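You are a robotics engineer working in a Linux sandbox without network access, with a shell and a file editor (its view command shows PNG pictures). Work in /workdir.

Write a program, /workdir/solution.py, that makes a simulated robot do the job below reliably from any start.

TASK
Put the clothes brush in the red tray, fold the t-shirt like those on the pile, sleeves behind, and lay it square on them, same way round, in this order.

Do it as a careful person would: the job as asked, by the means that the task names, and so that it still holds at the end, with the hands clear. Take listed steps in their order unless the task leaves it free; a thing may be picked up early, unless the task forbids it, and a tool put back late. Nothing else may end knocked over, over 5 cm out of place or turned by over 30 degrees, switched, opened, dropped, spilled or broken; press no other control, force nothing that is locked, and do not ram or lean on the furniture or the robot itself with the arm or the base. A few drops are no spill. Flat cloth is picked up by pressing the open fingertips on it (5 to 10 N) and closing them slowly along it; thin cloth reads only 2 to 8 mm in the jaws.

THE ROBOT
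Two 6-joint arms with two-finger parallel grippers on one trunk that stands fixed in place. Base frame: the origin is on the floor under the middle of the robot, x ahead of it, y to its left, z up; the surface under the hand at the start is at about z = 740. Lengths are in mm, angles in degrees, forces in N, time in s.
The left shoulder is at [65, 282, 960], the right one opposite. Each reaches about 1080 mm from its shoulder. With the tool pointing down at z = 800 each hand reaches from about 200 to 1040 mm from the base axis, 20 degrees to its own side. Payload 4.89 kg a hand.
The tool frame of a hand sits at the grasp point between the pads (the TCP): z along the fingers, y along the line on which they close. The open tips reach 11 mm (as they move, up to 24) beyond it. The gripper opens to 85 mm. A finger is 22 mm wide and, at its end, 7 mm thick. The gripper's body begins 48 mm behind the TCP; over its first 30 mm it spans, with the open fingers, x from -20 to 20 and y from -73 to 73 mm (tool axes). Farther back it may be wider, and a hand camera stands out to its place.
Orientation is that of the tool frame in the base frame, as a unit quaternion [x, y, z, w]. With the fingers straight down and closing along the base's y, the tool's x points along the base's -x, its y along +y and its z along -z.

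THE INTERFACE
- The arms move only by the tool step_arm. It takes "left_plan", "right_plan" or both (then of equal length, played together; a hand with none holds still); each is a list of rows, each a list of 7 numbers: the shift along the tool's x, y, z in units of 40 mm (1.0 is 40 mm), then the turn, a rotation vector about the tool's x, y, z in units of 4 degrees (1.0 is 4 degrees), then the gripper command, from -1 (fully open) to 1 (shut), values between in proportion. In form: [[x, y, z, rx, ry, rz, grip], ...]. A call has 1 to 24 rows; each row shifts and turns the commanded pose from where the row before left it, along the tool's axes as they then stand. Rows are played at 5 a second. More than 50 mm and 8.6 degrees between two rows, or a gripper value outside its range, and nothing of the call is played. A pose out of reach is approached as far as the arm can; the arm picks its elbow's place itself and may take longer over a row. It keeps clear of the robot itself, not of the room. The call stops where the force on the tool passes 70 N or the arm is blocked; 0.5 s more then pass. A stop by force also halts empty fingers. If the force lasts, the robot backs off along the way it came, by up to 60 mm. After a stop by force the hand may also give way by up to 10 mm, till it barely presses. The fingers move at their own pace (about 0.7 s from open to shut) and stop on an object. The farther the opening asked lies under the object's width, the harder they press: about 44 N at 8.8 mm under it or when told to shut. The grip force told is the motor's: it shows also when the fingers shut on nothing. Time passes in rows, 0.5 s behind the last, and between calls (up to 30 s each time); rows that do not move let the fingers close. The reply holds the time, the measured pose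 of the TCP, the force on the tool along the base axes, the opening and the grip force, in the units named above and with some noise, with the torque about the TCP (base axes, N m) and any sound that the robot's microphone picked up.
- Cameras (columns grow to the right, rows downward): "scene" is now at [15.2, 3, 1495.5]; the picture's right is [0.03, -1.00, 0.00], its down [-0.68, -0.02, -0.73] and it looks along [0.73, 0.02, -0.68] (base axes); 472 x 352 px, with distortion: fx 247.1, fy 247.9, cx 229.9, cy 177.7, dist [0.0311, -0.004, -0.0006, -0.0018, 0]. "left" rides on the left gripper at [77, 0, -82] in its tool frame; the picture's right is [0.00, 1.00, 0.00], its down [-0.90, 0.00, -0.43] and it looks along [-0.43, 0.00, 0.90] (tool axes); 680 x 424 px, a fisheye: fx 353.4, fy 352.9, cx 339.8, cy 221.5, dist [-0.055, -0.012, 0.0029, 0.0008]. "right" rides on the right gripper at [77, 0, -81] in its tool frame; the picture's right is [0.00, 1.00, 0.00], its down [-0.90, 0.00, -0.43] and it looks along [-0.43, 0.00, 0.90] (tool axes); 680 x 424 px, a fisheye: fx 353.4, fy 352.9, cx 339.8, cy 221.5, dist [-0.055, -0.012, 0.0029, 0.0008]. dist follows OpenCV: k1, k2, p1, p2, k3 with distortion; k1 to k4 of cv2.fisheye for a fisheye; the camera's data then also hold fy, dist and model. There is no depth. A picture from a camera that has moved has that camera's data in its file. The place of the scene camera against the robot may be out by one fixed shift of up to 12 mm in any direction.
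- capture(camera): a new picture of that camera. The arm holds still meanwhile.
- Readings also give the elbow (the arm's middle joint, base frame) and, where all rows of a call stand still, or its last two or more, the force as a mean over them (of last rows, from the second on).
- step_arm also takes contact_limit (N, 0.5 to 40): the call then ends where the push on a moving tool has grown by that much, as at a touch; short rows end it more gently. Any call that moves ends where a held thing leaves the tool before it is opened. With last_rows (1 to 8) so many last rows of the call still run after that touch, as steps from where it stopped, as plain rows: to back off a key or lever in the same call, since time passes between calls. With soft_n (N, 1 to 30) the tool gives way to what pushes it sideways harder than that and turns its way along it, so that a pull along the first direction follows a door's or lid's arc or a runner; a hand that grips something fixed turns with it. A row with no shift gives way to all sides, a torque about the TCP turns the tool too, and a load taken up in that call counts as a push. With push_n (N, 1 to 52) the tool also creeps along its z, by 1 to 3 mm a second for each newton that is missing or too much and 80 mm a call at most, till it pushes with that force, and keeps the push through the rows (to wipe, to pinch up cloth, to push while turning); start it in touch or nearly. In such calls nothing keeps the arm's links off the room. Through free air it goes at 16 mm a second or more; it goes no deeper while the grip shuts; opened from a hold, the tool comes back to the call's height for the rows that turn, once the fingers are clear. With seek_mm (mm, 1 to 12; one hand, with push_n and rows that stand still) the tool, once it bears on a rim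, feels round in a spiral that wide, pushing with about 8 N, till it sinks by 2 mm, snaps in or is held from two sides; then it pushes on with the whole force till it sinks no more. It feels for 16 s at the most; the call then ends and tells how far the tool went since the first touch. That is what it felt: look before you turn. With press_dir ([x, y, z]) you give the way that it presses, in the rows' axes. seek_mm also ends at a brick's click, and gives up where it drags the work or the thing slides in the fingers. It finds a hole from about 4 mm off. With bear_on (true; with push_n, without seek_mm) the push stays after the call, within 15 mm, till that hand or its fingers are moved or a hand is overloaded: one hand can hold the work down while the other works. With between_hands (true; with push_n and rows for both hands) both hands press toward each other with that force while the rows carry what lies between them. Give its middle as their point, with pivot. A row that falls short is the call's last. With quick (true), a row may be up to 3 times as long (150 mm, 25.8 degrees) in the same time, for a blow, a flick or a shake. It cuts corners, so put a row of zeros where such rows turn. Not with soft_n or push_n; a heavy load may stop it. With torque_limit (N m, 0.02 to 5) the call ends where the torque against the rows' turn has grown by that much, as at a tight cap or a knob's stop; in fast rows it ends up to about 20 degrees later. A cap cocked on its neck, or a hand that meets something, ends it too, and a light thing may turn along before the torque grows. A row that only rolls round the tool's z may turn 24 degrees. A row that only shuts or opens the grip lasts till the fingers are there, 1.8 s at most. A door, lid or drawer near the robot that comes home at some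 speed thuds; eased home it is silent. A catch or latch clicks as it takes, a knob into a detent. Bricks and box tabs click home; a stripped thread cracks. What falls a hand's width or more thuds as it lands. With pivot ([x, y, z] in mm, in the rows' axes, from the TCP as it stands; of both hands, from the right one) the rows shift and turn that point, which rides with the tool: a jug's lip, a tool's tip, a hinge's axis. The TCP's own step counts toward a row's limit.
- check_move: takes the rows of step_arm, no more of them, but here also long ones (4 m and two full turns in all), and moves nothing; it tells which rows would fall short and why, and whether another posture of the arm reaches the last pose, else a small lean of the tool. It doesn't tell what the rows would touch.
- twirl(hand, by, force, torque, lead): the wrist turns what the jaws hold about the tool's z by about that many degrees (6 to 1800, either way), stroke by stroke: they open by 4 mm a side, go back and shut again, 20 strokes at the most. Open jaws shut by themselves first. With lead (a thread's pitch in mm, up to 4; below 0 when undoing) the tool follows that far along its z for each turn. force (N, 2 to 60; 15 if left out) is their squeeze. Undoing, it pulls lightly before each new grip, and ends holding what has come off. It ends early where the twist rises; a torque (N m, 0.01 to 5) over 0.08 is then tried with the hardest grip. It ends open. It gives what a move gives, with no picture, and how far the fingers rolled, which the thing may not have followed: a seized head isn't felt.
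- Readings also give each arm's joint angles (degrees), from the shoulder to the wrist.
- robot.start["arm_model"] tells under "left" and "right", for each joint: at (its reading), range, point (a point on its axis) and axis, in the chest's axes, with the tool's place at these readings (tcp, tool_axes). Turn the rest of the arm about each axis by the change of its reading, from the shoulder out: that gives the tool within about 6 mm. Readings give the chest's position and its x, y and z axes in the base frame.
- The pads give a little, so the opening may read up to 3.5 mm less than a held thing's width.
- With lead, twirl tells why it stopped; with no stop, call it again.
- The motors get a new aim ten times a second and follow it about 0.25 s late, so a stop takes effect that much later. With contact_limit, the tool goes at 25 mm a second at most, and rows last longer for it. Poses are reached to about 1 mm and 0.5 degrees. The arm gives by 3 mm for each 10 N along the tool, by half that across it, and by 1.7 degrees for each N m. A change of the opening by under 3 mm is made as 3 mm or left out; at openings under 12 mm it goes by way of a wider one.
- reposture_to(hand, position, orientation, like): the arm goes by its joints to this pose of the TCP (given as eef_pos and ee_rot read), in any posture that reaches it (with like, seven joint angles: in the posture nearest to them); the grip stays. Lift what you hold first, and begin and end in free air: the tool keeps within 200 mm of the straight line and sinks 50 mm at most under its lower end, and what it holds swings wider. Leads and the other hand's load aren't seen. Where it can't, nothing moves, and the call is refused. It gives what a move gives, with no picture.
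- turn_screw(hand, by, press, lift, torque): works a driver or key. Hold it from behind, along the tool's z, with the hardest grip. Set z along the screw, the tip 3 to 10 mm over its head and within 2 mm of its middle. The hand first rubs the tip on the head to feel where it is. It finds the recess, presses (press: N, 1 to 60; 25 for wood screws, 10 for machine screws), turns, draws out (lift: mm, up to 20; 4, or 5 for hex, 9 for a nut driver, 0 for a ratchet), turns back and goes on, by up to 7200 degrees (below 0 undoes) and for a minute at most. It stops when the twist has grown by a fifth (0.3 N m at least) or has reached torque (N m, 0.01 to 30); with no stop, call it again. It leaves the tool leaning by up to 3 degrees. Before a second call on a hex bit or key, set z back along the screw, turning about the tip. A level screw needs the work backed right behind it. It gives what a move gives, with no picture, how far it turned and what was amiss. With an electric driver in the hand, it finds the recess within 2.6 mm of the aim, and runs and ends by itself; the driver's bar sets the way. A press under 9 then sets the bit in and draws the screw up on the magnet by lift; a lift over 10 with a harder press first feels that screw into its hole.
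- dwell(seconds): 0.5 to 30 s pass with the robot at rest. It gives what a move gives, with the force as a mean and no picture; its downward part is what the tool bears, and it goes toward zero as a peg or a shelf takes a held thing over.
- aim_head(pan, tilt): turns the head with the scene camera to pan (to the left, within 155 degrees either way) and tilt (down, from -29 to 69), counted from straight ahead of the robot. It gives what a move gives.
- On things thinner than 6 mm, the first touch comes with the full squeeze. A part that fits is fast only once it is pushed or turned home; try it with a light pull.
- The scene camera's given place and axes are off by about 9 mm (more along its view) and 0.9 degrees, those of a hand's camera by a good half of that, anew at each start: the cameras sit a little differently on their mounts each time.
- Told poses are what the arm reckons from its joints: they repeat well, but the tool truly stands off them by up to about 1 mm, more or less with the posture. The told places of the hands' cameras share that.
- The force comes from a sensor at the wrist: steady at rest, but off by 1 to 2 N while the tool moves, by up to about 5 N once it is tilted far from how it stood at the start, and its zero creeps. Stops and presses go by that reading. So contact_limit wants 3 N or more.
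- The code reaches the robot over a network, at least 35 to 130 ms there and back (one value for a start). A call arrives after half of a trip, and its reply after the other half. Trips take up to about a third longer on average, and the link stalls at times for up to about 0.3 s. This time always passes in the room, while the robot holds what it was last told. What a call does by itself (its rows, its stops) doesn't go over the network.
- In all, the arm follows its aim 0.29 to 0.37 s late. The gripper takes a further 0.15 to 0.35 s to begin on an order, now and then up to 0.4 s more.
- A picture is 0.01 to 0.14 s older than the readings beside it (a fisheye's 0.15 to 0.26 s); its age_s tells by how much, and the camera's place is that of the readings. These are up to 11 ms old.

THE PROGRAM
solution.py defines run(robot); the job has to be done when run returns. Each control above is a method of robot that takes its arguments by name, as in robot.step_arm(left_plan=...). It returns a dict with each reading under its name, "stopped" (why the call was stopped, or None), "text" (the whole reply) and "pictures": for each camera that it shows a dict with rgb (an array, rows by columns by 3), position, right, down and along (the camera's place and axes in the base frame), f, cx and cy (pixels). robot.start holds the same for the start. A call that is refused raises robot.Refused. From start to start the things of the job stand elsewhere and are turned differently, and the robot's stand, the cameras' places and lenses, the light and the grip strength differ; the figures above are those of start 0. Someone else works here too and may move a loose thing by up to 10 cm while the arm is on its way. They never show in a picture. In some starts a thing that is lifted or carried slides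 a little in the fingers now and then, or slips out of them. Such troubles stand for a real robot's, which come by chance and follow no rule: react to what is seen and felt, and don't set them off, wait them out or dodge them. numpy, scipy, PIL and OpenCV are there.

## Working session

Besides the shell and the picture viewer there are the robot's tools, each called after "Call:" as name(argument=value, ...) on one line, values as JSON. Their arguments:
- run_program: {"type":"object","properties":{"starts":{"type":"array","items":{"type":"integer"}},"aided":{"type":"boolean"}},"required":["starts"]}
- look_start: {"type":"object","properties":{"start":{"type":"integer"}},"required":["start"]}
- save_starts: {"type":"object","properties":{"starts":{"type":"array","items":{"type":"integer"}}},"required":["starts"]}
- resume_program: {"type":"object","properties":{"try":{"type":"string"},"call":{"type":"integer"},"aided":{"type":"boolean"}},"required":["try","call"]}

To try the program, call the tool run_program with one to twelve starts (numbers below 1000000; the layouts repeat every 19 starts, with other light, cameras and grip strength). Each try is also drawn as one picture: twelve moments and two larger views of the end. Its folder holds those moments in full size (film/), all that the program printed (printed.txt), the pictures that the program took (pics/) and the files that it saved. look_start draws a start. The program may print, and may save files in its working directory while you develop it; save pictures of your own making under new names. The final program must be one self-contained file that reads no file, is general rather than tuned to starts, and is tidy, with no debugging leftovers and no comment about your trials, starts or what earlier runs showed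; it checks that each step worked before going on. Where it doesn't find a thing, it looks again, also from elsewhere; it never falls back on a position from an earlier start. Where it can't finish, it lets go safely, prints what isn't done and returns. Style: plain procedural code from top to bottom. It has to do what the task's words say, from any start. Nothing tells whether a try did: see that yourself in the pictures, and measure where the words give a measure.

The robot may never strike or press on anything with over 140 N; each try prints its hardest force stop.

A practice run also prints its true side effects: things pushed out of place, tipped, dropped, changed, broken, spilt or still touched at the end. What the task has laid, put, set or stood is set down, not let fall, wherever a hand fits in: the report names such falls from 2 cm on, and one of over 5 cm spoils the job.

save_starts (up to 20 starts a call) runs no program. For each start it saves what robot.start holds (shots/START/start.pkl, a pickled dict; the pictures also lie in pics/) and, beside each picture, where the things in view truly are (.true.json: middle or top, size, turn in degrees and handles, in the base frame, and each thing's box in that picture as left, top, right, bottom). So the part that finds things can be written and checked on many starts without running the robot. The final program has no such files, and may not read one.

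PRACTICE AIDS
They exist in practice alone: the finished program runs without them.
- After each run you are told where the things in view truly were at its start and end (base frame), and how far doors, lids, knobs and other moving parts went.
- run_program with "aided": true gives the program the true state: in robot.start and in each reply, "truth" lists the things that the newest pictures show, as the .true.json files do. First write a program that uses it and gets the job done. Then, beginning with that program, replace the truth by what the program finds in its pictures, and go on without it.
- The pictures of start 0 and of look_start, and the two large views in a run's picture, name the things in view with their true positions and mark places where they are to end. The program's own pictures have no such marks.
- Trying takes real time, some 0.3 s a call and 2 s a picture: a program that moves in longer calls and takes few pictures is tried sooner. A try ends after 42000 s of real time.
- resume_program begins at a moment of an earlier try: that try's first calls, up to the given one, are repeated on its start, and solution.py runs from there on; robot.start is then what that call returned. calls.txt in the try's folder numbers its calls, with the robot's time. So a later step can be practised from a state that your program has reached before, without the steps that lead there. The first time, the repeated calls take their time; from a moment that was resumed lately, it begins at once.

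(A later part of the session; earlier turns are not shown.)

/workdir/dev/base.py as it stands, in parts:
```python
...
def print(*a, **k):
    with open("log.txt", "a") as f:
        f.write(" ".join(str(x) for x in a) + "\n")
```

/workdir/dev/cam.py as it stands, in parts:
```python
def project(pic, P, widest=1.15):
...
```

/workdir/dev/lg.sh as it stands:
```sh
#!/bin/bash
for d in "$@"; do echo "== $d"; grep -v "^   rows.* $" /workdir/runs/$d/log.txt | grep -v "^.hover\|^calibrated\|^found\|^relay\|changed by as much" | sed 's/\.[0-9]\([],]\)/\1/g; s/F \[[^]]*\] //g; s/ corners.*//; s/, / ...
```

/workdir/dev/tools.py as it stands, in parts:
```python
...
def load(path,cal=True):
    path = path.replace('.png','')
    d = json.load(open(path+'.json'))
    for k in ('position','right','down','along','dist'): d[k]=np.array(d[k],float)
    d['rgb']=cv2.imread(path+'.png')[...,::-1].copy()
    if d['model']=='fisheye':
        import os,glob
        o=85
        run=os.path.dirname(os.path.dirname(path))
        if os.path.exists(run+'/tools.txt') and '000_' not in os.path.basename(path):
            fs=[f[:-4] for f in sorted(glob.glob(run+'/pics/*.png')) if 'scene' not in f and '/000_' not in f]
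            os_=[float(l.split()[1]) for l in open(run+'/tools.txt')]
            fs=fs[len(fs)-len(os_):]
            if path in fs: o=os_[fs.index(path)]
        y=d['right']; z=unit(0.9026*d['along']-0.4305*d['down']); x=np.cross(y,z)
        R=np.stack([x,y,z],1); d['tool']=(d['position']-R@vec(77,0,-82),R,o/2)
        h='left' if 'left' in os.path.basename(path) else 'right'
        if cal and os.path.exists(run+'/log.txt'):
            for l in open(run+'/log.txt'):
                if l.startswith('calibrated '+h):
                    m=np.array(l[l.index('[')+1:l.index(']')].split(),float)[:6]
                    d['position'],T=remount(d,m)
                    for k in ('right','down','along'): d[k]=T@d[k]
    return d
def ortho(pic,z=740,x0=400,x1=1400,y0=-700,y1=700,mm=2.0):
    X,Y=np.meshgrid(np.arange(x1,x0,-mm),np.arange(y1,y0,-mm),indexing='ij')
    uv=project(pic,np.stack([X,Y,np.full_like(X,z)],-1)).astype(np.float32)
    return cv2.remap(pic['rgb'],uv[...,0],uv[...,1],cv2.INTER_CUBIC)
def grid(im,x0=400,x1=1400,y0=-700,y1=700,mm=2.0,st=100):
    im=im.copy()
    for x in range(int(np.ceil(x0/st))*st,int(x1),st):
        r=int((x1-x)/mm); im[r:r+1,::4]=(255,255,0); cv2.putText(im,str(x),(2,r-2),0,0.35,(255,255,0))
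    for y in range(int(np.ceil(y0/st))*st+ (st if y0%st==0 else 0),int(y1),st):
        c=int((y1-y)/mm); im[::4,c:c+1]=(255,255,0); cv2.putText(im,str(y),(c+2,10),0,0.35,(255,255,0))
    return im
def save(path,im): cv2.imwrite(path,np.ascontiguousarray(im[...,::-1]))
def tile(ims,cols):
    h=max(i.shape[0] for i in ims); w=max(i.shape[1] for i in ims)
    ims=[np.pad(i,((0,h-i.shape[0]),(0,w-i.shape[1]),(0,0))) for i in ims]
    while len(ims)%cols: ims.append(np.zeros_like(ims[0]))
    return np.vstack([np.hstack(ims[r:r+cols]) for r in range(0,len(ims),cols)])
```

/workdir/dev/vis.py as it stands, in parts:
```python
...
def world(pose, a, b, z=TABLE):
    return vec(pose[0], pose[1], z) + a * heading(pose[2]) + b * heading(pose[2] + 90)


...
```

View /workdir/v/a.png

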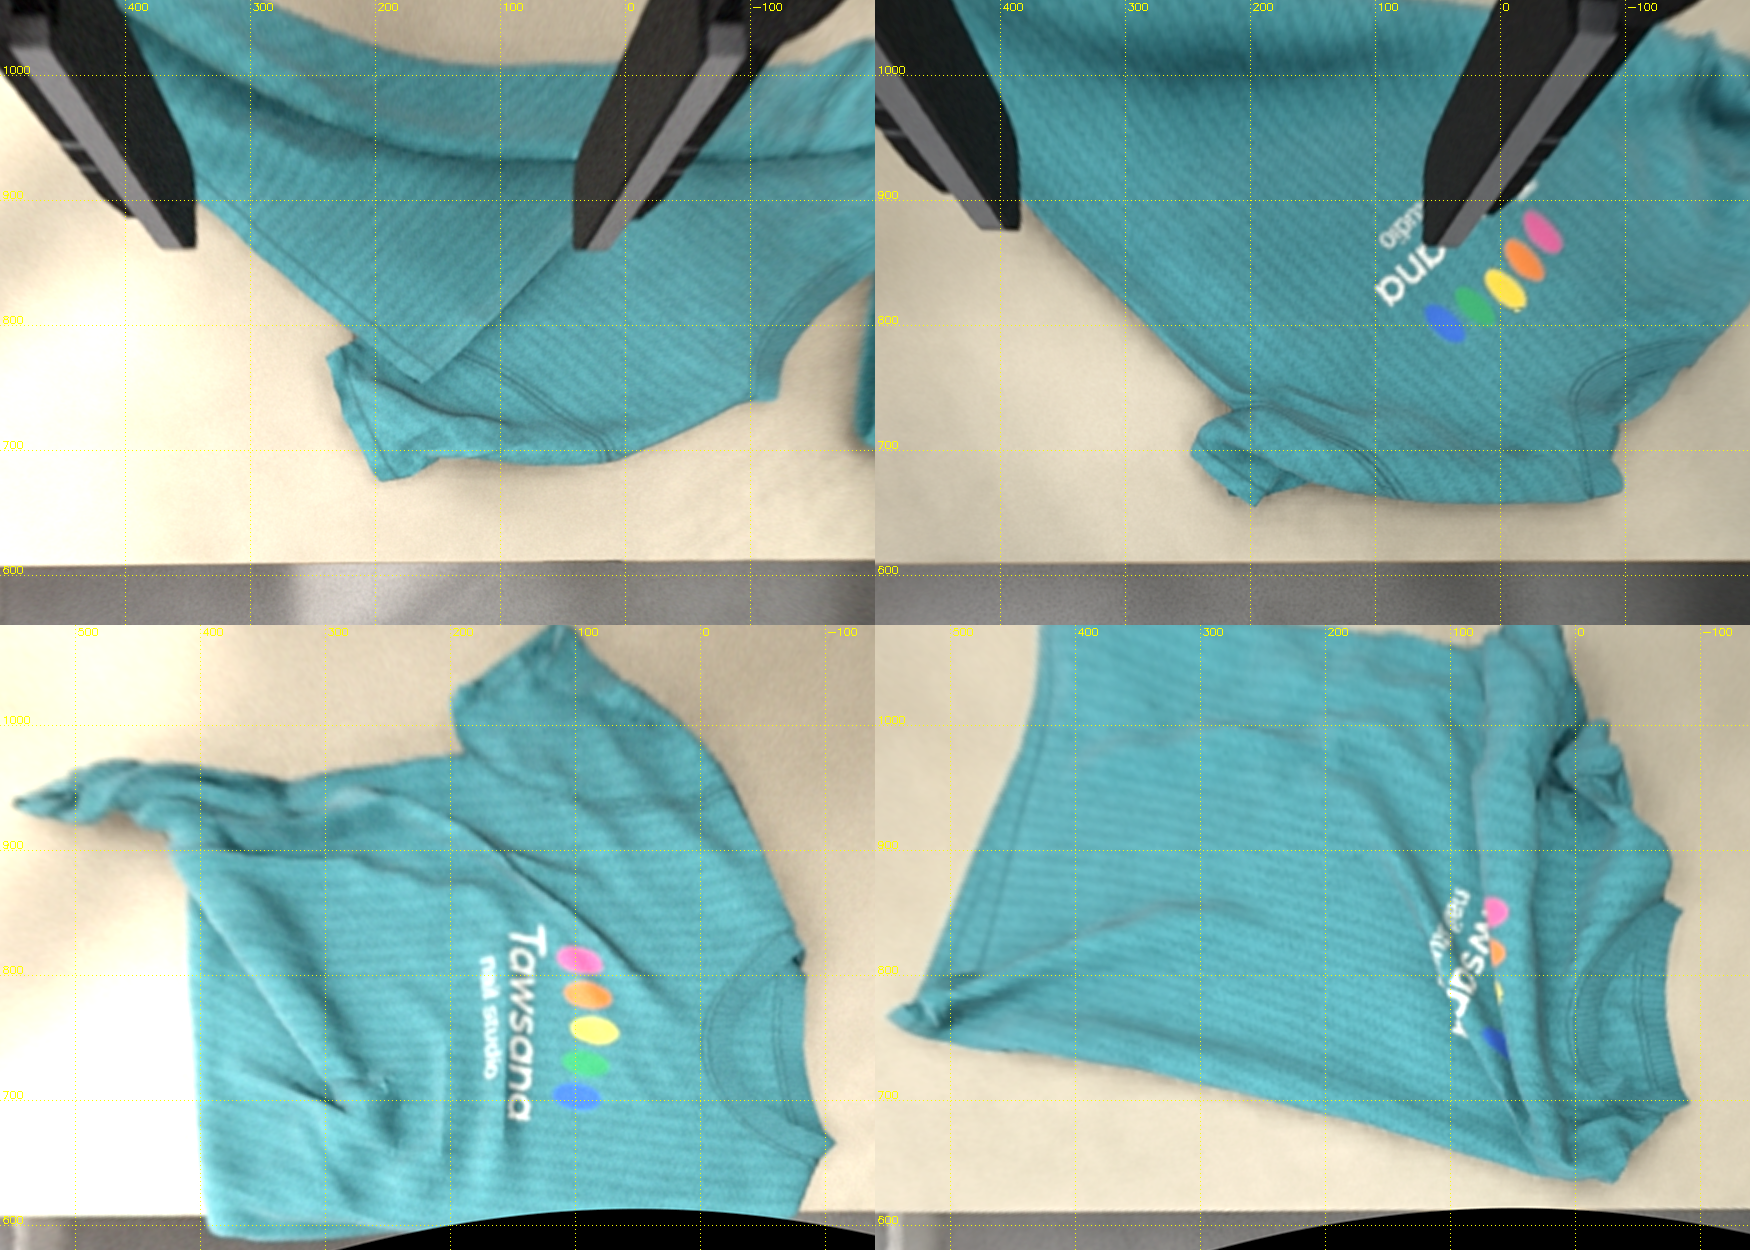

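View /workdir/start0/pics/000_scene.png

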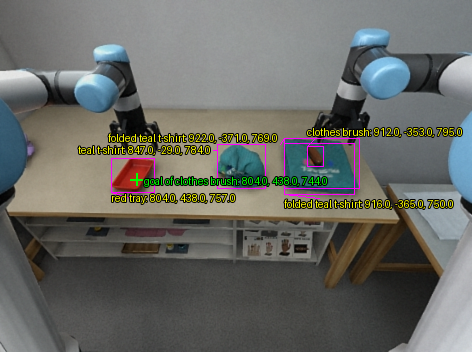

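```bash
cd /workdir/dev; ./lg.sh 010_start7 010_start9; ls /workdir/runs; ls /workdir/runs/010_start7 /workdir/runs/010_start7/pics /workdir/runs/010_start7/film; tail -40 /workdir/runs/010_start7/calls.txt | cut -c1-150; nproc; free -g
```

```text
== 010_start7
[tray] clock 57.9 | l [750,829,785] o 4.7 | r [560,-479,1083] o 85.0 
  truth tip  [[855,-122,743],[829,-18,742],[972,-109,752],[788,-97,741]] neck [879,81,744] open 0.12 top 884.0
  tip [892.  77. 744.] turn -8
[pinched] clock 68.2 | l [888,53,774] o 7.0 | r [560,-479,1083] o 85.0 
  truth hang  [[668,-111,1261],[719,-100,1367],[809,-85,1399],[727,13,1162]] neck [788,-52,1484] open 0.09 top 1591.0
  hang [ 740.   -5. 1147.] 423
  truth tip  [[674,170,762],[719,286,766],[815,317,750],[669,183,741]] neck [761,421,777] open 0.16 top 922.0
  tip [679. 131. 744.] turn 4
[pinched] clock 81.4 | l [741,460,890] o 4.3 | r [678,155,766] o 5.1 
SPAN 335
  truth hang  [[643,238,1113],[663,199,879],[728,215,932],[739,175,1554]] neck [794,198,1239] open 0.08 top 1579.0
  hang [740. 209. 846.] 724
  truth tip  [[627,-160,782],[618,54,748],[749,25,751],[745,-596,844]] neck [816,-281,767] open 0.33 top 883.0
  tip [622.  47. 744.] turn 14
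[pinched] clock 100.6 | l [628,23,766] o 5.9 | r [741,-619,888] o 3.9 
SPAN 665
  truth hang  [[731,57,1157],[751,-2,1540],[717,-1,991],[663,-127,819]] neck [823,-13,849] open 0.09 top 1567.0
  hang [740. -32. 738.] 800
  truth tip  [[815,575,742],[752,848,853],[697,365,754],[710,114,758]] neck [823,189,742] open 0.35 top 880.0
  tip [727. 107. 744.] turn 27
[pinched] clock 119.8 | l [740,836,886] o 2.0 | r [717,128,767] o 6.2 
SPAN 718
[diagonal] clock 122.3 | l [690,418,1299] o 2.0 | r [690,-295,1299] o 4.7 
  truth diagonal  [[738,136,953],[702,428,1266],[698,169,783],[689,-317,1282]] neck [694,-170,950] open 0.17 top 1298.0
  low [700. 186. 818.] print 0.006308832365311436
  truth tip  [[783,164,742],[972,458,866],[687,191,741],[995,-249,775]] neck [744,-98,742] open 0.54 top 894.0
  tip [661.  23. 744.] turn -1
[pinched] clock 132.9 | l [959,446,899] o 2.0 | r [686,23,768] o 5.9 
[side] clock 136.1 | l [600,408,1449] o 2.0 | r [601,-106,1447] o 5.5 
  truth side  [[595,362,1005],[613,418,1416],[594,-20,1267],[561,-122,972]] neck [641,-165,1305] open 0.14 top 1444.0
  print 0.0
[flat] clock 141.8 | l [751,504,786] o 2.0 | r [647,-4,785] o 4.3 
  truth flat  [[1067,378,744],[767,538,749],[794,59,748],[986,29,741]] neck [774,-74,742] open 0.59 top 796.0
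== 010_start9
[tray] clock 56.1 | l [750,829,785] o 4.8 | r [562,-478,1079] o 85.2 
  truth tip  [[885,82,743],[911,-23,742],[767,68,752],[952,57,741]] neck [861,-121,744] open 0.12 top 884.0
  tip [916.  77. 744.] turn 3
[pinched] clock 65.0 | l [917,58,779] o 5.2 | r [562,-479,1080] o 85.2 
  truth hang  [[741,17,1392],[702,29,1292],[728,-151,1068],[740,6,1182]] neck [820,-56,1121] open 0.08 top 1587.0
  hang [ 740. -141. 1071.] 499
  truth tip  [[720,515,742],[665,423,741],[683,53,741],[673,167,741]] neck [806,94,742] open 0.25 top 913.0
  tip [715.  23. 744.] turn -1
[pinched] clock 79.3 | l [738,539,889] o 4.4 | r [716,46,767] o 4.0 
SPAN 508
  truth hang  [[699,291,863],[730,177,1049],[716,152,1507],[733,154,992]] neck [699,95,1329] open 0.09 top 1582.0
  hang [740. 285. 855.] 715
  truth tip  [[713,113,742],[749,-120,746],[722,-603,810],[759,-69,741]] neck [729,-379,785] open 0.3 top 886.0
  tip [715. 107. 744.] turn 11
[pinched] clock 93.1 | l [719,81,766] o 4.0 | r [740,-611,888] o 3.6 
SPAN 704
  truth hang  [[741,17,1539],[811,-13,1174],[733,-99,826],[805,-107,1064]] neck [649,-25,914] open 0.06 top 1576.0
  hang [740. -61. 830.] 740
  truth tip  [[741,814,873],[722,518,741],[715,33,746],[855,319,741]] neck [657,129,742] open 0.31 top 884.0
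  tip [709.  38. 744.] turn -16
[pinched] clock 107.7 | l [742,777,888] o 4.0 | r [717,61,768] o 7.6 
SPAN 726
[diagonal] clock 109.9 | l [691,422,1299] o 4.0 | r [688,-301,1296] o 7.2 
  truth diagonal  [[689,459,1284],[669,141,957],[691,-328,1279],[649,143,838]] neck [682,-191,1009] open 0.14 top 1297.0
  low [700. 159. 805.] print 0.0
  truth tip  [[957,486,884],[755,166,747],[969,-272,783],[707,169,741]] neck [807,-164,742] open 0.44 top 895.0
  tip [682. 185. 744.] turn -13
[pinched] clock 124.8 | l [958,448,899] o 4.0 | r [705,180,767] o 7.6 
[side] clock 128.3 | l [596,406,1450] o 4.0 | r [600,-112,1446] o 7.2 
  truth side  [[599,444,1434],[617,181,1130],[566,60,800],[609,-106,1428]] neck [572,-89,1097] open 0.11 top 1446.0
  print 0.03168266801414856
[flat] clock 132.9 | l [929,508,788] o 4.0 | r [1024,-3,789] o 7.2 
  truth flat  [[933,545,747],[683,254,753],[599,61,531],[1043,102,754]] neck [743,-84,744] open 0.57 top 781.0
002_start1
003_start0
004_start1
004_start12
004_start13
004_start16
004_start18
004_start2
004_start3
004_start4
004_start5
004_start6
004_start8
004_start9
005_start1
006_start0
006_start2
006_start3
006_start5
006_start7
006_start9
007_start0
007_start2
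007_start3
007_start5
007_start7
007_start9
008_start0
008_start2
008_start3
008_start5
008_start7
008_start9
009_start0
009_start2
009_start3
009_start5
009_start7
009_start9
010_start0
010_start2
010_start3
010_start5
010_start7
010_start9
/workdir/runs/010_start7:
calls.txt
film
film.png
log.txt
pics
printed.txt
solution.py
tools.txt

/workdir/runs/010_start7/film:
00_0s.png
01_10s.png
02_30s.png
03_42s.png
04_54s.png
05_72s.png
06_85s.png
07_101s.png
08_112s.png
09_122s.png
10_145s.png
11_145s.png

/workdir/runs/010_start7/pics:
000_left.json
000_left.png
000_right.json
000_right.png
000_scene.json
000_scene.png
002_right.json
002_right.png
004_right.json
004_right.png
007_right.json
007_right.png
009_right.json
009_right.png
012_right.json
012_right.png
014_right.json
014_right.png
016_right.json
016_right.png
017_right.json
017_right.png
020_left.json
020_left.png
022_left.json
022_left.png
024_left.json
024_left.png
027_left.json
027_left.png
029_left.json
029_left.png
031_left.json
031_left.png
032_left.json
032_left.png
043_left.json
043_left.png
055_left.json
055_left.png
060_scene.json
060_scene.png
062_right.json
062_right.png
068_scene.json
068_scene.png
070_left.json
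070_left.png
076_scene.json
076_scene.png
078_right.json
078_right.png
084_scene.json
084_scene.png
087_right.json
087_right.png
092_scene.json
092_scene.png
096_left.json
096_left.png
097_right.json
097_right.png
098_scene.json
098_scene.png
40 52.5 s step_arm
41 54.2 s step_arm
42 57.9 s step_arm
43 60.3 s step_arm
44 62.6 s step_arm
45 62.6 s capture
46 64.4 s step_arm
47 68.2 s step_arm
48 71.6 s step_arm
49 71.7 s capture
50 76.0 s step_arm
51 76.1 s capture
52 77.9 s step_arm
53 81.4 s step_arm
54 85.4 s step_arm
55 85.5 s capture
56 90.0 s step_arm
57 90.0 s capture
58 92.7 s step_arm
59 100.6 s step_arm
60 104.7 s step_arm
61 104.7 s capture
62 109.2 s step_arm
63 109.4 s capture
64 111.9 s step_arm
65 119.8 s step_arm
66 122.3 s step_arm
67 122.3 s capture
68 124.7 s step_arm
69 127.5 s step_arm
70 127.6 s capture
71 129.4 s step_arm
72 132.9 s step_arm
73 136.1 s step_arm
74 136.1 s capture
75 141.8 s step_arm
76 145.1 s step_arm
77 145.2 s capture
78 145.2 s capture
79 145.3 s capture
2
               total        used        free      shared  buff/cache   available
Mem:               3           0           3           0           0           3
Swap:              0           0           0
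```

```bash
cd /workdir/runs; grep -h "^\[side\]\|^\[diagonal\]\|TROUBLE\|^\[flat\]" 010_start*/log.txt 009_start*/log.txt | cut -c1-220; grep -h "^found\|^calibrated" 010_start{0,2,3,5,7,9}/log.txt; cd ../dev; ./lg.sh 010_start0 010_start2 010_start3 010_start5 | grep -v "truth tip\|pinched\|truth hang"; python3 - <<'E'
from tools import *
p=load('/workdir/runs/010_start7/pics/017_right.png')
save('/workdir/v/a.png',grid(ortho(p,777,600,1200,-650,-100,0.6),600,1200,-650,-100,0.6))
E
```

```text
[diagonal] real 1097 clock 122.1 | l [691.2, 420.4, 1301.3] F [0.6, -0.8, -1.1] o 4.0 | r [691.3, -298.0, 1297.9] F [0.2, 0.3, -0.9] o 4.0 
[TROUBLE the shirt doesn't open out] real 2059 clock 204.5 | l [691.6, 94.2, 766.5] F [-1.2, 0.3, 8.3] o 2.0 | r [737.5, -605.3, 890.9] F [0.2, -0.2, -0.1] o 3.2 
[diagonal] real 1774 clock 177.4 | l [692.4, 423.1, 1297.2] F [-0.2, -0.2, 0.1] o 4.3 | r [690.5, -306.0, 1299.4] F [0.0, 0.7, -1.4] o 3.2 
[side] real 2039 clock 198.0 | l [597.5, 407.3, 1448.8] F [1.2, -5.9, 0.1] o 4.3 | r [600.2, -102.6, 1449.2] F [0.1, 5.2, -2.6] o 6.8 
[TROUBLE stopped in row 5 (right hand): the held thing left the tool; the commanded pose is now the measured one] real 2062 clock 200.0 | l [502.4, 510.9, 1222.5] F [0.2, 1.1, -0.7] o 4.3 | r [501.8, -9.5, 1220.1] F [0.2
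[diagonal] real 1686 clock 175.0 | l [690.4, 419.7, 1297.1] F [-0.5, -0.8, -0.7] o 2.9 | r [689.4, -302.5, 1301.0] F [0.0, 0.9, -0.4] o 5.3 
[TROUBLE a hand fell short] real 1710 clock 177.5 | l [704.3, 293.6, 1149.9] F [-0.3, 0.7, -0.2] o 2.4 | r [644.6, -293.8, 1377.9] F [-0.4, 0.2, 0.0] o 85.1 
[diagonal] real 1103 clock 130.5 | l [693.7, 416.4, 1297.2] F [-0.4, -1.0, -0.7] o 2.3 | r [689.9, -297.1, 1298.7] F [0.6, 0.4, -1.2] o 4.4 
[TROUBLE a hand fell short] real 1142 clock 134.1 | l [706.4, 291.2, 1151.1] F [-0.4, 0.2, -0.2] o 2.3 | r [642.4, -288.0, 1377.3] F [0.8, -0.1, -0.6] o 85.1 
[diagonal] real 1074 clock 122.3 | l [690.2, 418.0, 1299.9] F [0.1, 0.6, -1.4] o 2.0 | r [690.1, -295.7, 1299.8] F [0.4, 0.9, -0.8] o 4.7 
[side] real 1246 clock 136.1 | l [600.1, 408.2, 1449.4] F [0.3, 0.2, -1.0] o 2.0 | r [601.6, -106.5, 1447.7] F [1.1, 0.0, -0.4] o 5.5 
[flat] real 1323 clock 141.8 | l [751.1, 504.7, 786.2] F [0.6, 0.9, -0.4] o 2.0 | r [647.0, -4.3, 785.6] F [0.3, 0.1, 0.6] o 4.3 
[diagonal] real 935 clock 109.9 | l [691.7, 422.4, 1299.6] F [0.0, -0.7, -2.1] o 4.0 | r [688.1, -301.5, 1296.7] F [-0.5, 0.2, -1.2] o 7.2 
[side] real 1250 clock 128.3 | l [596.4, 406.7, 1450.8] F [0.6, -3.5, 0.1] o 4.0 | r [600.9, -112.3, 1446.7] F [-0.7, 3.2, -1.3] o 7.2 
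[flat] real 1320 clock 132.9 | l [929.8, 508.2, 788.4] F [0.5, -3.7, -0.1] o 4.0 | r [1024.5, -3.9, 789.9] F [-1.8, 4.0, -0.3] o 7.2 
calibrated right [   1.7    3.2   -2.3    0.2    0.8    0.3  911.  -353.1    9.7    0.4   -1.1] cost 172.6
calibrated left [ -0.7   0.1  -2.1  -0.4   0.4   0.  804.7 436.5  -6.3   2.   -0.4] cost 49.8
found [ 916.50184515 -372.19511708   -3.81153755] [ 910.71023783 -353.09375116    9.16754659] [804.8194549  436.59257601  -6.33771098]
calibrated right [   1.3   -4.2    3.7    0.2   -0.    -0.   912.8 -307.3    8.5    0.9   -1.2] cost 183.9
calibrated left [ -0.4  -4.3   6.4   0.4   0.3   0.1 823.  452.6  17.8   2.7  -0.5] cost 45.2
found [ 918.08199808 -326.02201703   -4.93439859] [ 912.56037431 -307.28919573    7.81344137] [822.83092741 452.50788199  17.78873374]
calibrated right [   2.7   -5.4   15.8   -0.3    0.5   -0.2  893.3 -369.1    0.9    1.1   -0.8] cost 155.9
calibrated left [ -0.7  -0.3   5.9  -0.5  -0.2  -0.5 840.9 439.  -10.8   2.5   0.1] cost 47.7
found [ 894.61382421 -396.33607743  -13.29251592] [ 894.8134691  -375.97107748   -0.72394126] [841.10029282 438.97960089 -10.80287581]
calibrated right [  -3.6    0.     5.4   -0.1    0.2   -0.   921.7 -324.3   31.1    0.5   -0.1] cost 173.8
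calibrated left [ -3.8   2.4  -3.2  -1.1   0.1  -0.4 837.1 444.8  -6.6   2.9  -0.2] cost 65.2
found [ 934.51371929 -337.58706449   17.2533204 ] [ 921.25661162 -324.40331002   29.16082707] [837.29933633 444.7145177   -6.71414774]
calibrated right [   0.    -1.8    7.8    0.2   -0.2   -0.2  889.7 -402.3   19.1    0.9   -1.1] cost 187.1
calibrated left [  2.4   0.9   6.6  -0.4   0.3  -0.  830.9 446.1  14.7   3.1  -0.8] cost 45.3
found [ 898.8964297  -418.52535051    5.65374445] [ 889.5773982  -402.04486552   18.23394054] [830.75662776 445.94026207  14.57871889]
calibrated right [   0.8   -1.2    2.8    0.1    0.6    0.1  846.7 -336.6    6.3    0.9   -1.1] cost 170.6
calibrated left [ -3.5   6.6   4.8  -0.4  -0.3  -0.1 782.4 450.4  -3.2   3.1  -1.5] cost 149.1
found [ 850.72177238 -356.00839811   -7.44891227] [ 846.31473089 -336.65137596    5.6544973 ] [782.4484383  450.46932969  -3.24343741]
== 010_start0
[tray] clock 57.1 | l [751,828,786] o 4.5 | r [559,-479,1078] o 85.2 
  tip [892.  77. 744.] turn -7
  hang [ 740.   -5. 1162.] 408
  tip [715. 134. 744.] turn 9
SPAN 314
  hang [740. 133. 851.] 719
  tip [766.  53. 744.] turn -2
SPAN 654
  hang [740.  29. 729.] 800
  tip [649. 113. 744.] turn -8
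SPAN 718
[diagonal] clock 122.1 | l [691,420,1301] o 4.0 | r [691,-298,1297] o 4.0 
  truth diagonal  [[692,-316,1276],[672,-10,951],[692,432,1276],[698,-104,833]] neck [704,259,954] open 0.15 top 1305.0
  low [700. -91. 852.] print 0.0011960132890365448
  tip [658. 179. 744.] turn 2
  hang [740. 172. 934.] 636
  tip [805.  77. 744.] turn 2
SPAN 602
  hang [740. -40. 861.] 709
  tip [733. 125. 744.] turn -9
SPAN 611
  hang [740. 203. 870.] 700
  tip [769. 110. 744.] turn -8
SPAN 698
  hang [740.  28. 711.] 800
  tip [721. 122. 744.] turn 1
SPAN 704
  hang [740. 239. 865.] 705
  tip [691. 119. 744.] turn -2
SPAN 712
[TROUBLE the shirt doesn't open out] clock 204.5 | l [691,94,766] o 2.0 | r [737,-605,890] o 3.2 
  truth trouble  [[787,-100,746],[683,119,741],[713,-53,741],[736,-614,819]] neck [729,-386,742] open 0.35 top 887.0
== 010_start2
[tray] clock 61.3 | l [750,829,787] o 4.3 | r [557,-479,1081] o 85.1 
  tip [916.  80. 744.] turn 2
  hang [ 740.  -72. 1053.] 517
  tip [685.  77. 744.] turn 3
SPAN 473
  hang [740. 149. 929.] 641
  tip [832. 140. 744.] turn 6
SPAN 675
  hang [740.  -0. 821.] 749
  tip [679.  65. 744.] turn -12
SPAN 708
  hang [740. 273. 919.] 651
  tip [769. 173. 744.] turn -5
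SPAN 711
  hang [740. -90. 940.] 630
  tip [730. -34. 744.] turn -22
SPAN 696
  hang [740. 304. 767.] 800
  tip [640.  41. 744.] turn 27
SPAN 730
[diagonal] clock 177.4 | l [692,423,1297] o 4.3 | r [690,-306,1299] o 3.2 
  truth diagonal  [[693,459,1279],[670,143,958],[691,-326,1287],[695,193,811]] neck [683,-159,958] open 0.13 top 1298.0
  low [700. 189. 831.] print 0.0
  tip [661. 221. 744.] turn -16
[side] clock 198.0 | l [597,407,1448] o 4.3 | r [600,-102,1449] o 6.8 
  truth side  [[600,439,1432],[614,311,1118],[543,55,811],[606,-80,1424]] neck [544,-118,1110] open 0.12 top 1451.0
  print 0.02695515532454974
   rows 18 quick True took 2.0 miss 673 stopped in row 5 (right hand): the held thing left the tool; the commanded pose is now the measured one
[TROUBLE stopped in row 5 (right hand): the held thing left the tool; the commanded pose is now the measured one] clock 200.0 | l [502,510,1222] o 4.3
  truth trouble  [[503,544,1206],[370,456,819],[546,602,475],[391,528,692]] neck [429,674,575] open 0.11 top 1223.0
== 010_start3
[tray] clock 59.4 | l [750,828,786] o 4.8 | r [559,-479,1078] o 85.1 
  tip [919.  80. 744.] turn 1
  hang [ 740. -100.  990.] 580
  tip [793. 101. 744.] turn 28
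SPAN 515
  hang [740. 154. 940.] 630
  tip [679. 110. 744.] turn 27
SPAN 633
  hang [ 740. -117.  786.] 784
  tip [784. 119. 744.] turn 3
SPAN 690
  hang [740. 234. 844.] 726
  tip [724.  86. 744.] turn 8
SPAN 696
  hang [ 740.   59. 1019.] 551
  tip [ 727. -127.  744.] turn -1
SPAN 703
  hang [ 740. -899.  171.] 800
  tip [706.  44. 744.] turn 6
SPAN 724
[diagonal] clock 175.0 | l [690,419,1297] o 2.9 | r [689,-302,1301] o 5.3 
  truth diagonal  [[708,132,927],[693,439,1287],[673,120,843],[711,-335,1226]] neck [670,-212,1024] open 0.15 top 1299.0
  low [700. 118. 839.] print 0.01784529164515891
   out of reach: right -25
[TROUBLE a hand fell short] clock 177.5 | l [704,293,1149] o 2.4 | r [644,-293,1377] o 85.1 
  truth trouble  [[754,463,791],[705,313,1140],[627,593,772],[801,307,747]] neck [639,453,741] open 0.18 top 1145.0
== 010_start5
[tray] clock 60.8 | l [748,827,787] o 4.4 | r [559,-479,1078] o 85.1 
  tip [892.  77. 744.] turn -6
  hang [ 740.  -38. 1158.] 412
  tip [691. 110. 744.] turn 3
SPAN 343
  hang [740. 168. 826.] 744
  tip [601.  17. 744.] turn 17
SPAN 662
  hang [ 740.  -36. 1008.] 562
  tip [724. -79. 744.] turn 9
SPAN 668
  hang [740. 335. 812.] 758
  tip [760.  77. 744.] turn -5
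SPAN 718
[diagonal] clock 130.5 | l [693,416,1297] o 2.3 | r [689,-297,1298] o 4.4 
  truth diagonal  [[699,116,944],[699,438,1294],[685,171,801],[689,-312,1279]] neck [675,-175,947] open 0.14 top 1296.0
  low [700. 133. 789.] print 0.00892976142876183
   out of reach: right -26
[TROUBLE a hand fell short] clock 134.1 | l [706,291,1151] o 2.3 | r [642,-288,1377] o 85.1 
  truth trouble  [[635,476,801],[710,314,1149],[595,507,669],[716,243,755]] neck [695,436,741] open 0.15 top 1149.0
```

View /workdir/v/a.png

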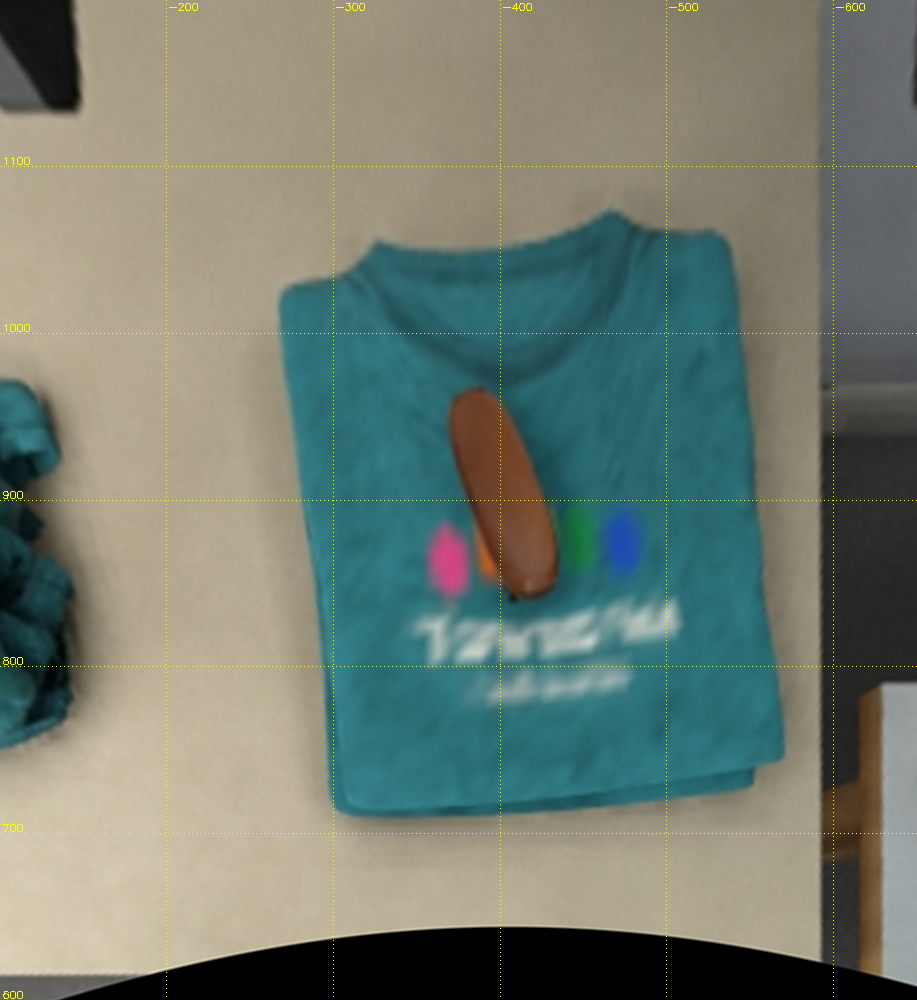

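```bash
cd /workdir; ls shots | head -30; python3 - <<'E'
import json,glob
for s in range(0,19):
    for f in sorted(glob.glob(f'/workdir/shots/{s}/pics/*scene.true.json')):
        d=json.load(open(f))
        things=d if isinstance(d,list) else d.get('things',d)
        for t in things:
            if 'folded' in t['name'] or (s==0):
                print(s,{k:v for k,v in t.items() if k not in('box',)})
E
```

```text
0
1
10
11
12
13
14
15
16
17
18
19
2
3
4
5
6
7
8
9
0 {'name': 'clothes brush', 'centre': [912.0, -353.0, 795.0], 'size': [40.0, 120.0, 32.0], 'yaw': -80.0, 'tilt': 0, 'foot_top_z': [779.0, 811.0]}
0 {'name': 'tee caddy', 'top': [804.0, 438.0, 744.0], 'size': [92.0, 162.0], 'yaw': -97.0}
0 {'name': 'teal t-shirt', 'centre': [847.0, -29.0, 784.0], 'corners': [[777.0, -119.0, 743.0], [992.0, -94.0, 747.0], [919.0, 80.0, 750.0], [772.0, 35.0, 801.0]], 'top_z': 884.0, 'own_corners': [[855.0, -122.0, 743.0], [829.0, -18.0, 742.0], [972.0, -109.0, 752.0], [788.0, -97.0, 741.0]], 'lies_open': 0.12, 'neck': [879.0, 81.0, 744.0]}
0 {'name': 'red tray', 'centre': [804.0, 438.0, 757.0], 'size': [110.0, 180.0, 35.0], 'yaw': -97.0, 'tilt': 0, 'foot_top_z': [740.0, 775.0]}
0 {'name': 'folded teal t-shirt', 'centre': [922.0, -371.0, 769.0], 'size': [286.0, 372.0, 20.0], 'yaw': -94.0, 'tilt': 0, 'foot_top_z': [760.0, 779.0]}
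0 {'name': 'folded teal t-shirt', 'centre': [916.0, -365.0, 750.0], 'size': [286.0, 372.0, 20.0], 'yaw': -96.0, 'tilt': 0, 'foot_top_z': [740.0, 760.0]}
2 {'name': 'folded teal t-shirt', 'centre': [922.0, -326.0, 769.0], 'size': [286.0, 372.0, 20.0], 'yaw': -94.0, 'tilt': 0, 'foot_top_z': [760.0, 779.0]}
2 {'name': 'folded teal t-shirt', 'centre': [916.0, -320.0, 750.0], 'size': [286.0, 372.0, 20.0], 'yaw': -97.0, 'tilt': 0, 'foot_top_z': [740.0, 760.0]}
3 {'name': 'folded teal t-shirt', 'centre': [899.0, -389.0, 769.0], 'size': [286.0, 372.0, 20.0], 'yaw': -102.0, 'tilt': 0, 'foot_top_z': [760.0, 779.0]}
3 {'name': 'folded teal t-shirt', 'centre': [894.0, -382.0, 750.0], 'size': [286.0, 372.0, 20.0], 'yaw': -105.0, 'tilt': 0, 'foot_top_z': [740.0, 760.0]}
6 {'name': 'folded teal t-shirt', 'centre': [934.0, -341.0, 769.0], 'size': [286.0, 372.0, 20.0], 'yaw': -102.0, 'tilt': 0, 'foot_top_z': [760.0, 779.0]}
6 {'name': 'folded teal t-shirt', 'centre': [929.0, -334.0, 750.0], 'size': [286.0, 372.0, 20.0], 'yaw': -105.0, 'tilt': 0, 'foot_top_z': [740.0, 760.0]}
7 {'name': 'folded teal t-shirt', 'centre': [902.0, -419.0, 769.0], 'size': [286.0, 372.0, 20.0], 'yaw': -83.0, 'tilt': 0, 'foot_top_z': [760.0, 779.0]}
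7 {'name': 'folded teal t-shirt', 'centre': [895.0, -414.0, 750.0], 'size': [286.0, 372.0, 20.0], 'yaw': -86.0, 'tilt': 0, 'foot_top_z': [740.0, 760.0]}
9 {'name': 'folded teal t-shirt', 'centre': [856.0, -357.0, 769.0], 'size': [286.0, 372.0, 20.0], 'yaw': -97.0, 'tilt': 0, 'foot_top_z': [760.0, 779.0]}
11 {'name': 'folded teal t-shirt', 'centre': [883.0, -366.0, 769.0], 'size': [286.0, 372.0, 20.0], 'yaw': -79.0, 'tilt': 0, 'foot_top_z': [760.0, 779.0]}
11 {'name': 'folded teal t-shirt', 'centre': [876.0, -362.0, 750.0], 'size': [286.0, 372.0, 20.0], 'yaw': -82.0, 'tilt': 0, 'foot_top_z': [740.0, 760.0]}
13 {'name': 'folded teal t-shirt', 'centre': [870.0, -379.0, 769.0], 'size': [286.0, 372.0, 20.0], 'yaw': -80.0, 'tilt': 0, 'foot_top_z': [760.0, 779.0]}
13 {'name': 'folded teal t-shirt', 'centre': [863.0, -375.0, 750.0], 'size': [286.0, 372.0, 20.0], 'yaw': -83.0, 'tilt': 0, 'foot_top_z': [740.0, 760.0]}
14 {'name': 'folded teal t-shirt', 'centre': [901.0, -404.0, 769.0], 'size': [286.0, 372.0, 20.0], 'yaw': -77.0, 'tilt': 0, 'foot_top_z': [760.0, 779.0]}
14 {'name': 'folded teal t-shirt', 'centre': [894.0, -399.0, 750.0], 'size': [286.0, 372.0, 20.0], 'yaw': -80.0, 'tilt': 0, 'foot_top_z': [740.0, 760.0]}
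16 {'name': 'folded teal t-shirt', 'centre': [946.0, -362.0, 769.0], 'size': [286.0, 372.0, 20.0], 'yaw': -77.0, 'tilt': 0, 'foot_top_z': [760.0, 779.0]}
16 {'name': 'folded teal t-shirt', 'centre': [939.0, -358.0, 750.0], 'size': [286.0, 372.0, 20.0], 'yaw': -80.0, 'tilt': 0, 'foot_top_z': [740.0, 760.0]}
17 {'name': 'folded teal t-shirt', 'centre': [926.0, -373.0, 769.0], 'size': [286.0, 372.0, 20.0], 'yaw': -82.0, 'tilt': 0, 'foot_top_z': [760.0, 779.0]}
17 {'name': 'folded teal t-shirt', 'centre': [919.0, -369.0, 750.0], 'size': [286.0, 372.0, 20.0], 'yaw': -84.0, 'tilt': 0, 'foot_top_z': [740.0, 760.0]}
```

```bash
cd /workdir/dev; python3 - <<'E'
from tools import *
import glob
ims=[]
for s in (0,2,3,5,7,9):
    fs=sorted(glob.glob(f'/workdir/runs/010_start{s}/pics/*right.png'))
    p=load(fs[8]); print(fs[8],p['position'])
    l=[x for x in open(f'/workdir/runs/010_start{s}/log.txt') if x.startswith('found')][0]
    pose=np.array(l[l.index('[')+1:l.index(']')].split(),float)
    a,b=np.meshgrid(np.arange(230,-230,-1.),np.arange(190,-190,-1.),indexing='ij')
    uv=project(p,world(pose,a[...,None],b[...,None],777)).astype(np.float32)
    im=cv2.remap(p['rgb'],uv[...,0],uv[...,1],cv2.INTER_CUBIC)
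    for v in (-186,0,186): im[230-v,::4]=(255,255,0)
    for v in (-143,0,143): im[::4,190-v]=(255,255,0)
    ims.append(im)
save('/workdir/v/a.png',tile(ims,3))
E
```

```text
/workdir/runs/010_start0/pics/017_right.png [ 667.86267 -356.59257 1224.9294 ]
/workdir/runs/010_start2/pics/017_right.png [ 678.30647 -307.39272 1217.65572]
/workdir/runs/010_start3/pics/017_right.png [ 668.53614 -370.7855  1206.49132]
/workdir/runs/010_start5/pics/017_right.png [ 685.33056 -325.98326 1217.18586]
/workdir/runs/010_start7/pics/017_right.png [ 657.84596 -401.28338 1215.39744]
/workdir/runs/010_start9/pics/017_right.png [ 610.44572 -337.30664 1218.92092]
```

View /workdir/v/a.png

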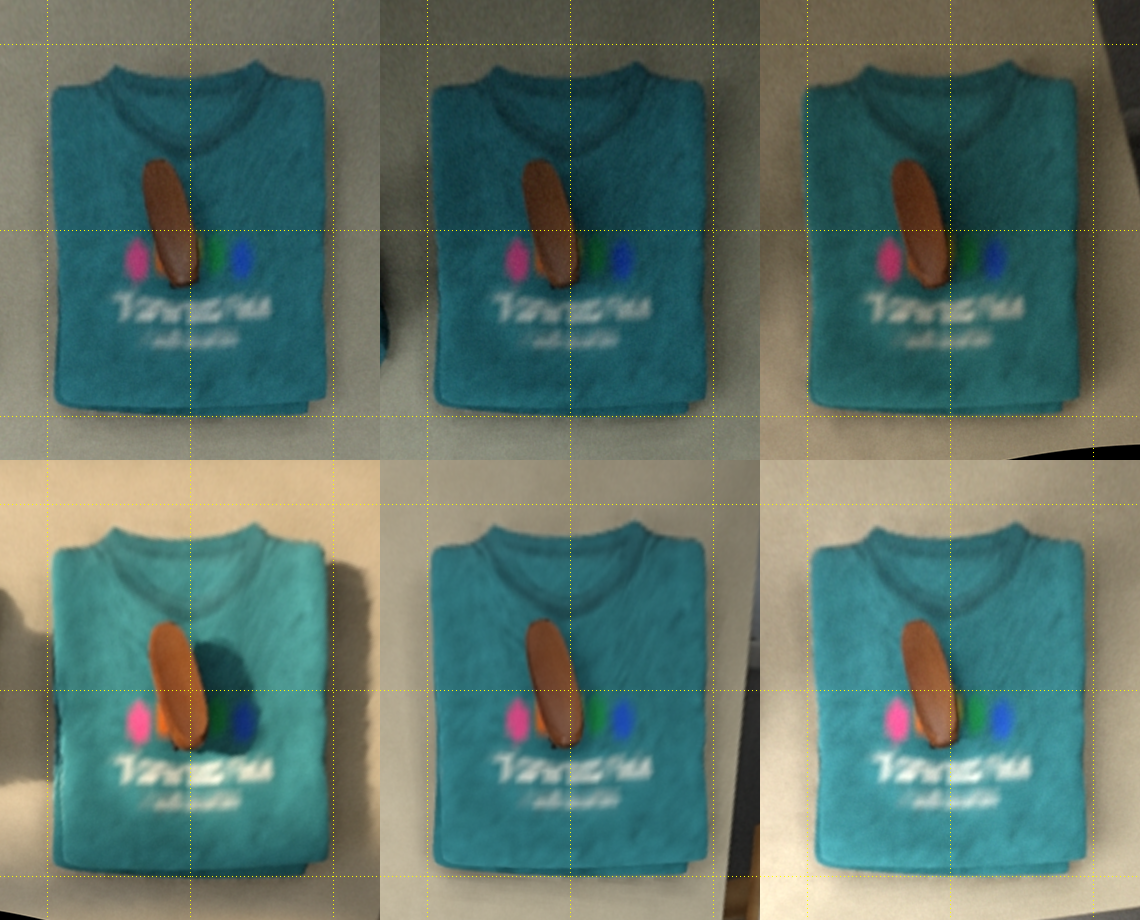

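```bash
cd /workdir/dev; cat e6.py kin.py; grep -v "^   rows" ../runs/008_start0/log.txt | cut -c1-200 | head -40
```

```text
def norm_az(a):
    return (a + 90) % 180 - 90


def piles(tag):
    go({"right": (pos("right") + 130 * Z,)}, {"right": (vec(760, -330, 1150), tool(0, 10), OPEN)})
    pic = look("right")
    q = find(pic, cloth(pic), PILE)
    ts = [t for t in S["shot"]["truth"] if t["name"] == "folded teal t-shirt"]
    print(tag, None if q is None else q.round(1), np.round(S["fit"], 1), [(t["centre"], norm_az(t["yaw"] + 90)) for t in ts])
    return q


def tip_pose(p, R):
    return vec(p[0], p[1], 752) - 20 * R[:, 2], R


def shove(p, d, length, R):
    go({"right": (tip_pose(p - 40 * d, R)[0] + 120 * Z, R, SHUT)}, {"right": tip_pose(p - 40 * d, R), "step": 45}, {"right": tip_pose(p + length * d, R), "step": 20})
    say("pushed")
    go({"right": (pos("right") - 15 * d,)})


def run(robot):
    import os
    n = int(os.getcwd().split("start")[-1])
    begin(robot)
    go({"left": (vec(640, 430, 1180), tool(0, 5)), "right": (vec(700, -370, 1230), tool(0, 10)), "ease": True})
    pic = look("left")
    tray = find(pic, red(pic), TRAY)
    pic = look("right")
    pile = find(pic, cloth(pic), PILE)
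    print("raw", tray, pile)
    tray = calibrate("left", red, TRAY, tray)
    pic = look("left")
    print("tray", tray, find(pic, red(pic), TRAY), truth("red tray"))
    pile = calibrate("right", cloth, PILE, pile)
    pic = look("right")
    print("brush", find(pic, brown(pic) & cloth(pic), BRUSH, pile), truth("clothes brush"))
    q = piles("start")
    if n in (0, 2, 7):
        shove(world(q, 150, -143), heading(q[2] + 90 - {0: 0, 2: 25, 7: -20}[n]), 100, tool(0, 28))
        q = piles("far right 100")
        shove(world(q, -150, 143), heading(q[2] - 90), 80, tool(-30, 15))
        q = piles("near left 80")
    elif n == 3:
        shove(world(q, -150, 143), heading(q[2] - 90), 80, tool(-30, 15))
        q = piles("near left 80")
    else:
        R = tool(0, 10)
        p = world(q, -80, 0, 0)
        go({"right": (p + 900 * Z, R, SHUT)}, {"right": (p + 805 * Z,), "step": 45})
        note(robot.step_arm(right_plan=[[0, 0, 0, 0, 0, 0, 1]] * 4, push_n=8 if n == 5 else 20))
        say("pressed")
        d = ori("right").T @ (-10 * X) / 40
        note(robot.step_arm(right_plan=[[*map(float, d), 0, 0, 0, 1]] * 6, push_n=8 if n == 5 else 20))
        say("drag")
        piles("drag")
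exec(open('/workdir/solution.py').read())
import builtins; print=builtins.print
np.set_printoptions(suppress=True, linewidth=200)
def show(h,q,R,*_):
    j,m=arm_joints(h,q,R); print(h,np.round(q),'tilt',round(np.degrees(np.arccos(np.clip(-R[2,2],-1,1)))),j.round(),round(m),'cam',R[:,0].round(1))
def chk(h,*p): show(h,*carry(h,*p))
start [] F [-0.1, -0.6, 1.1]
```

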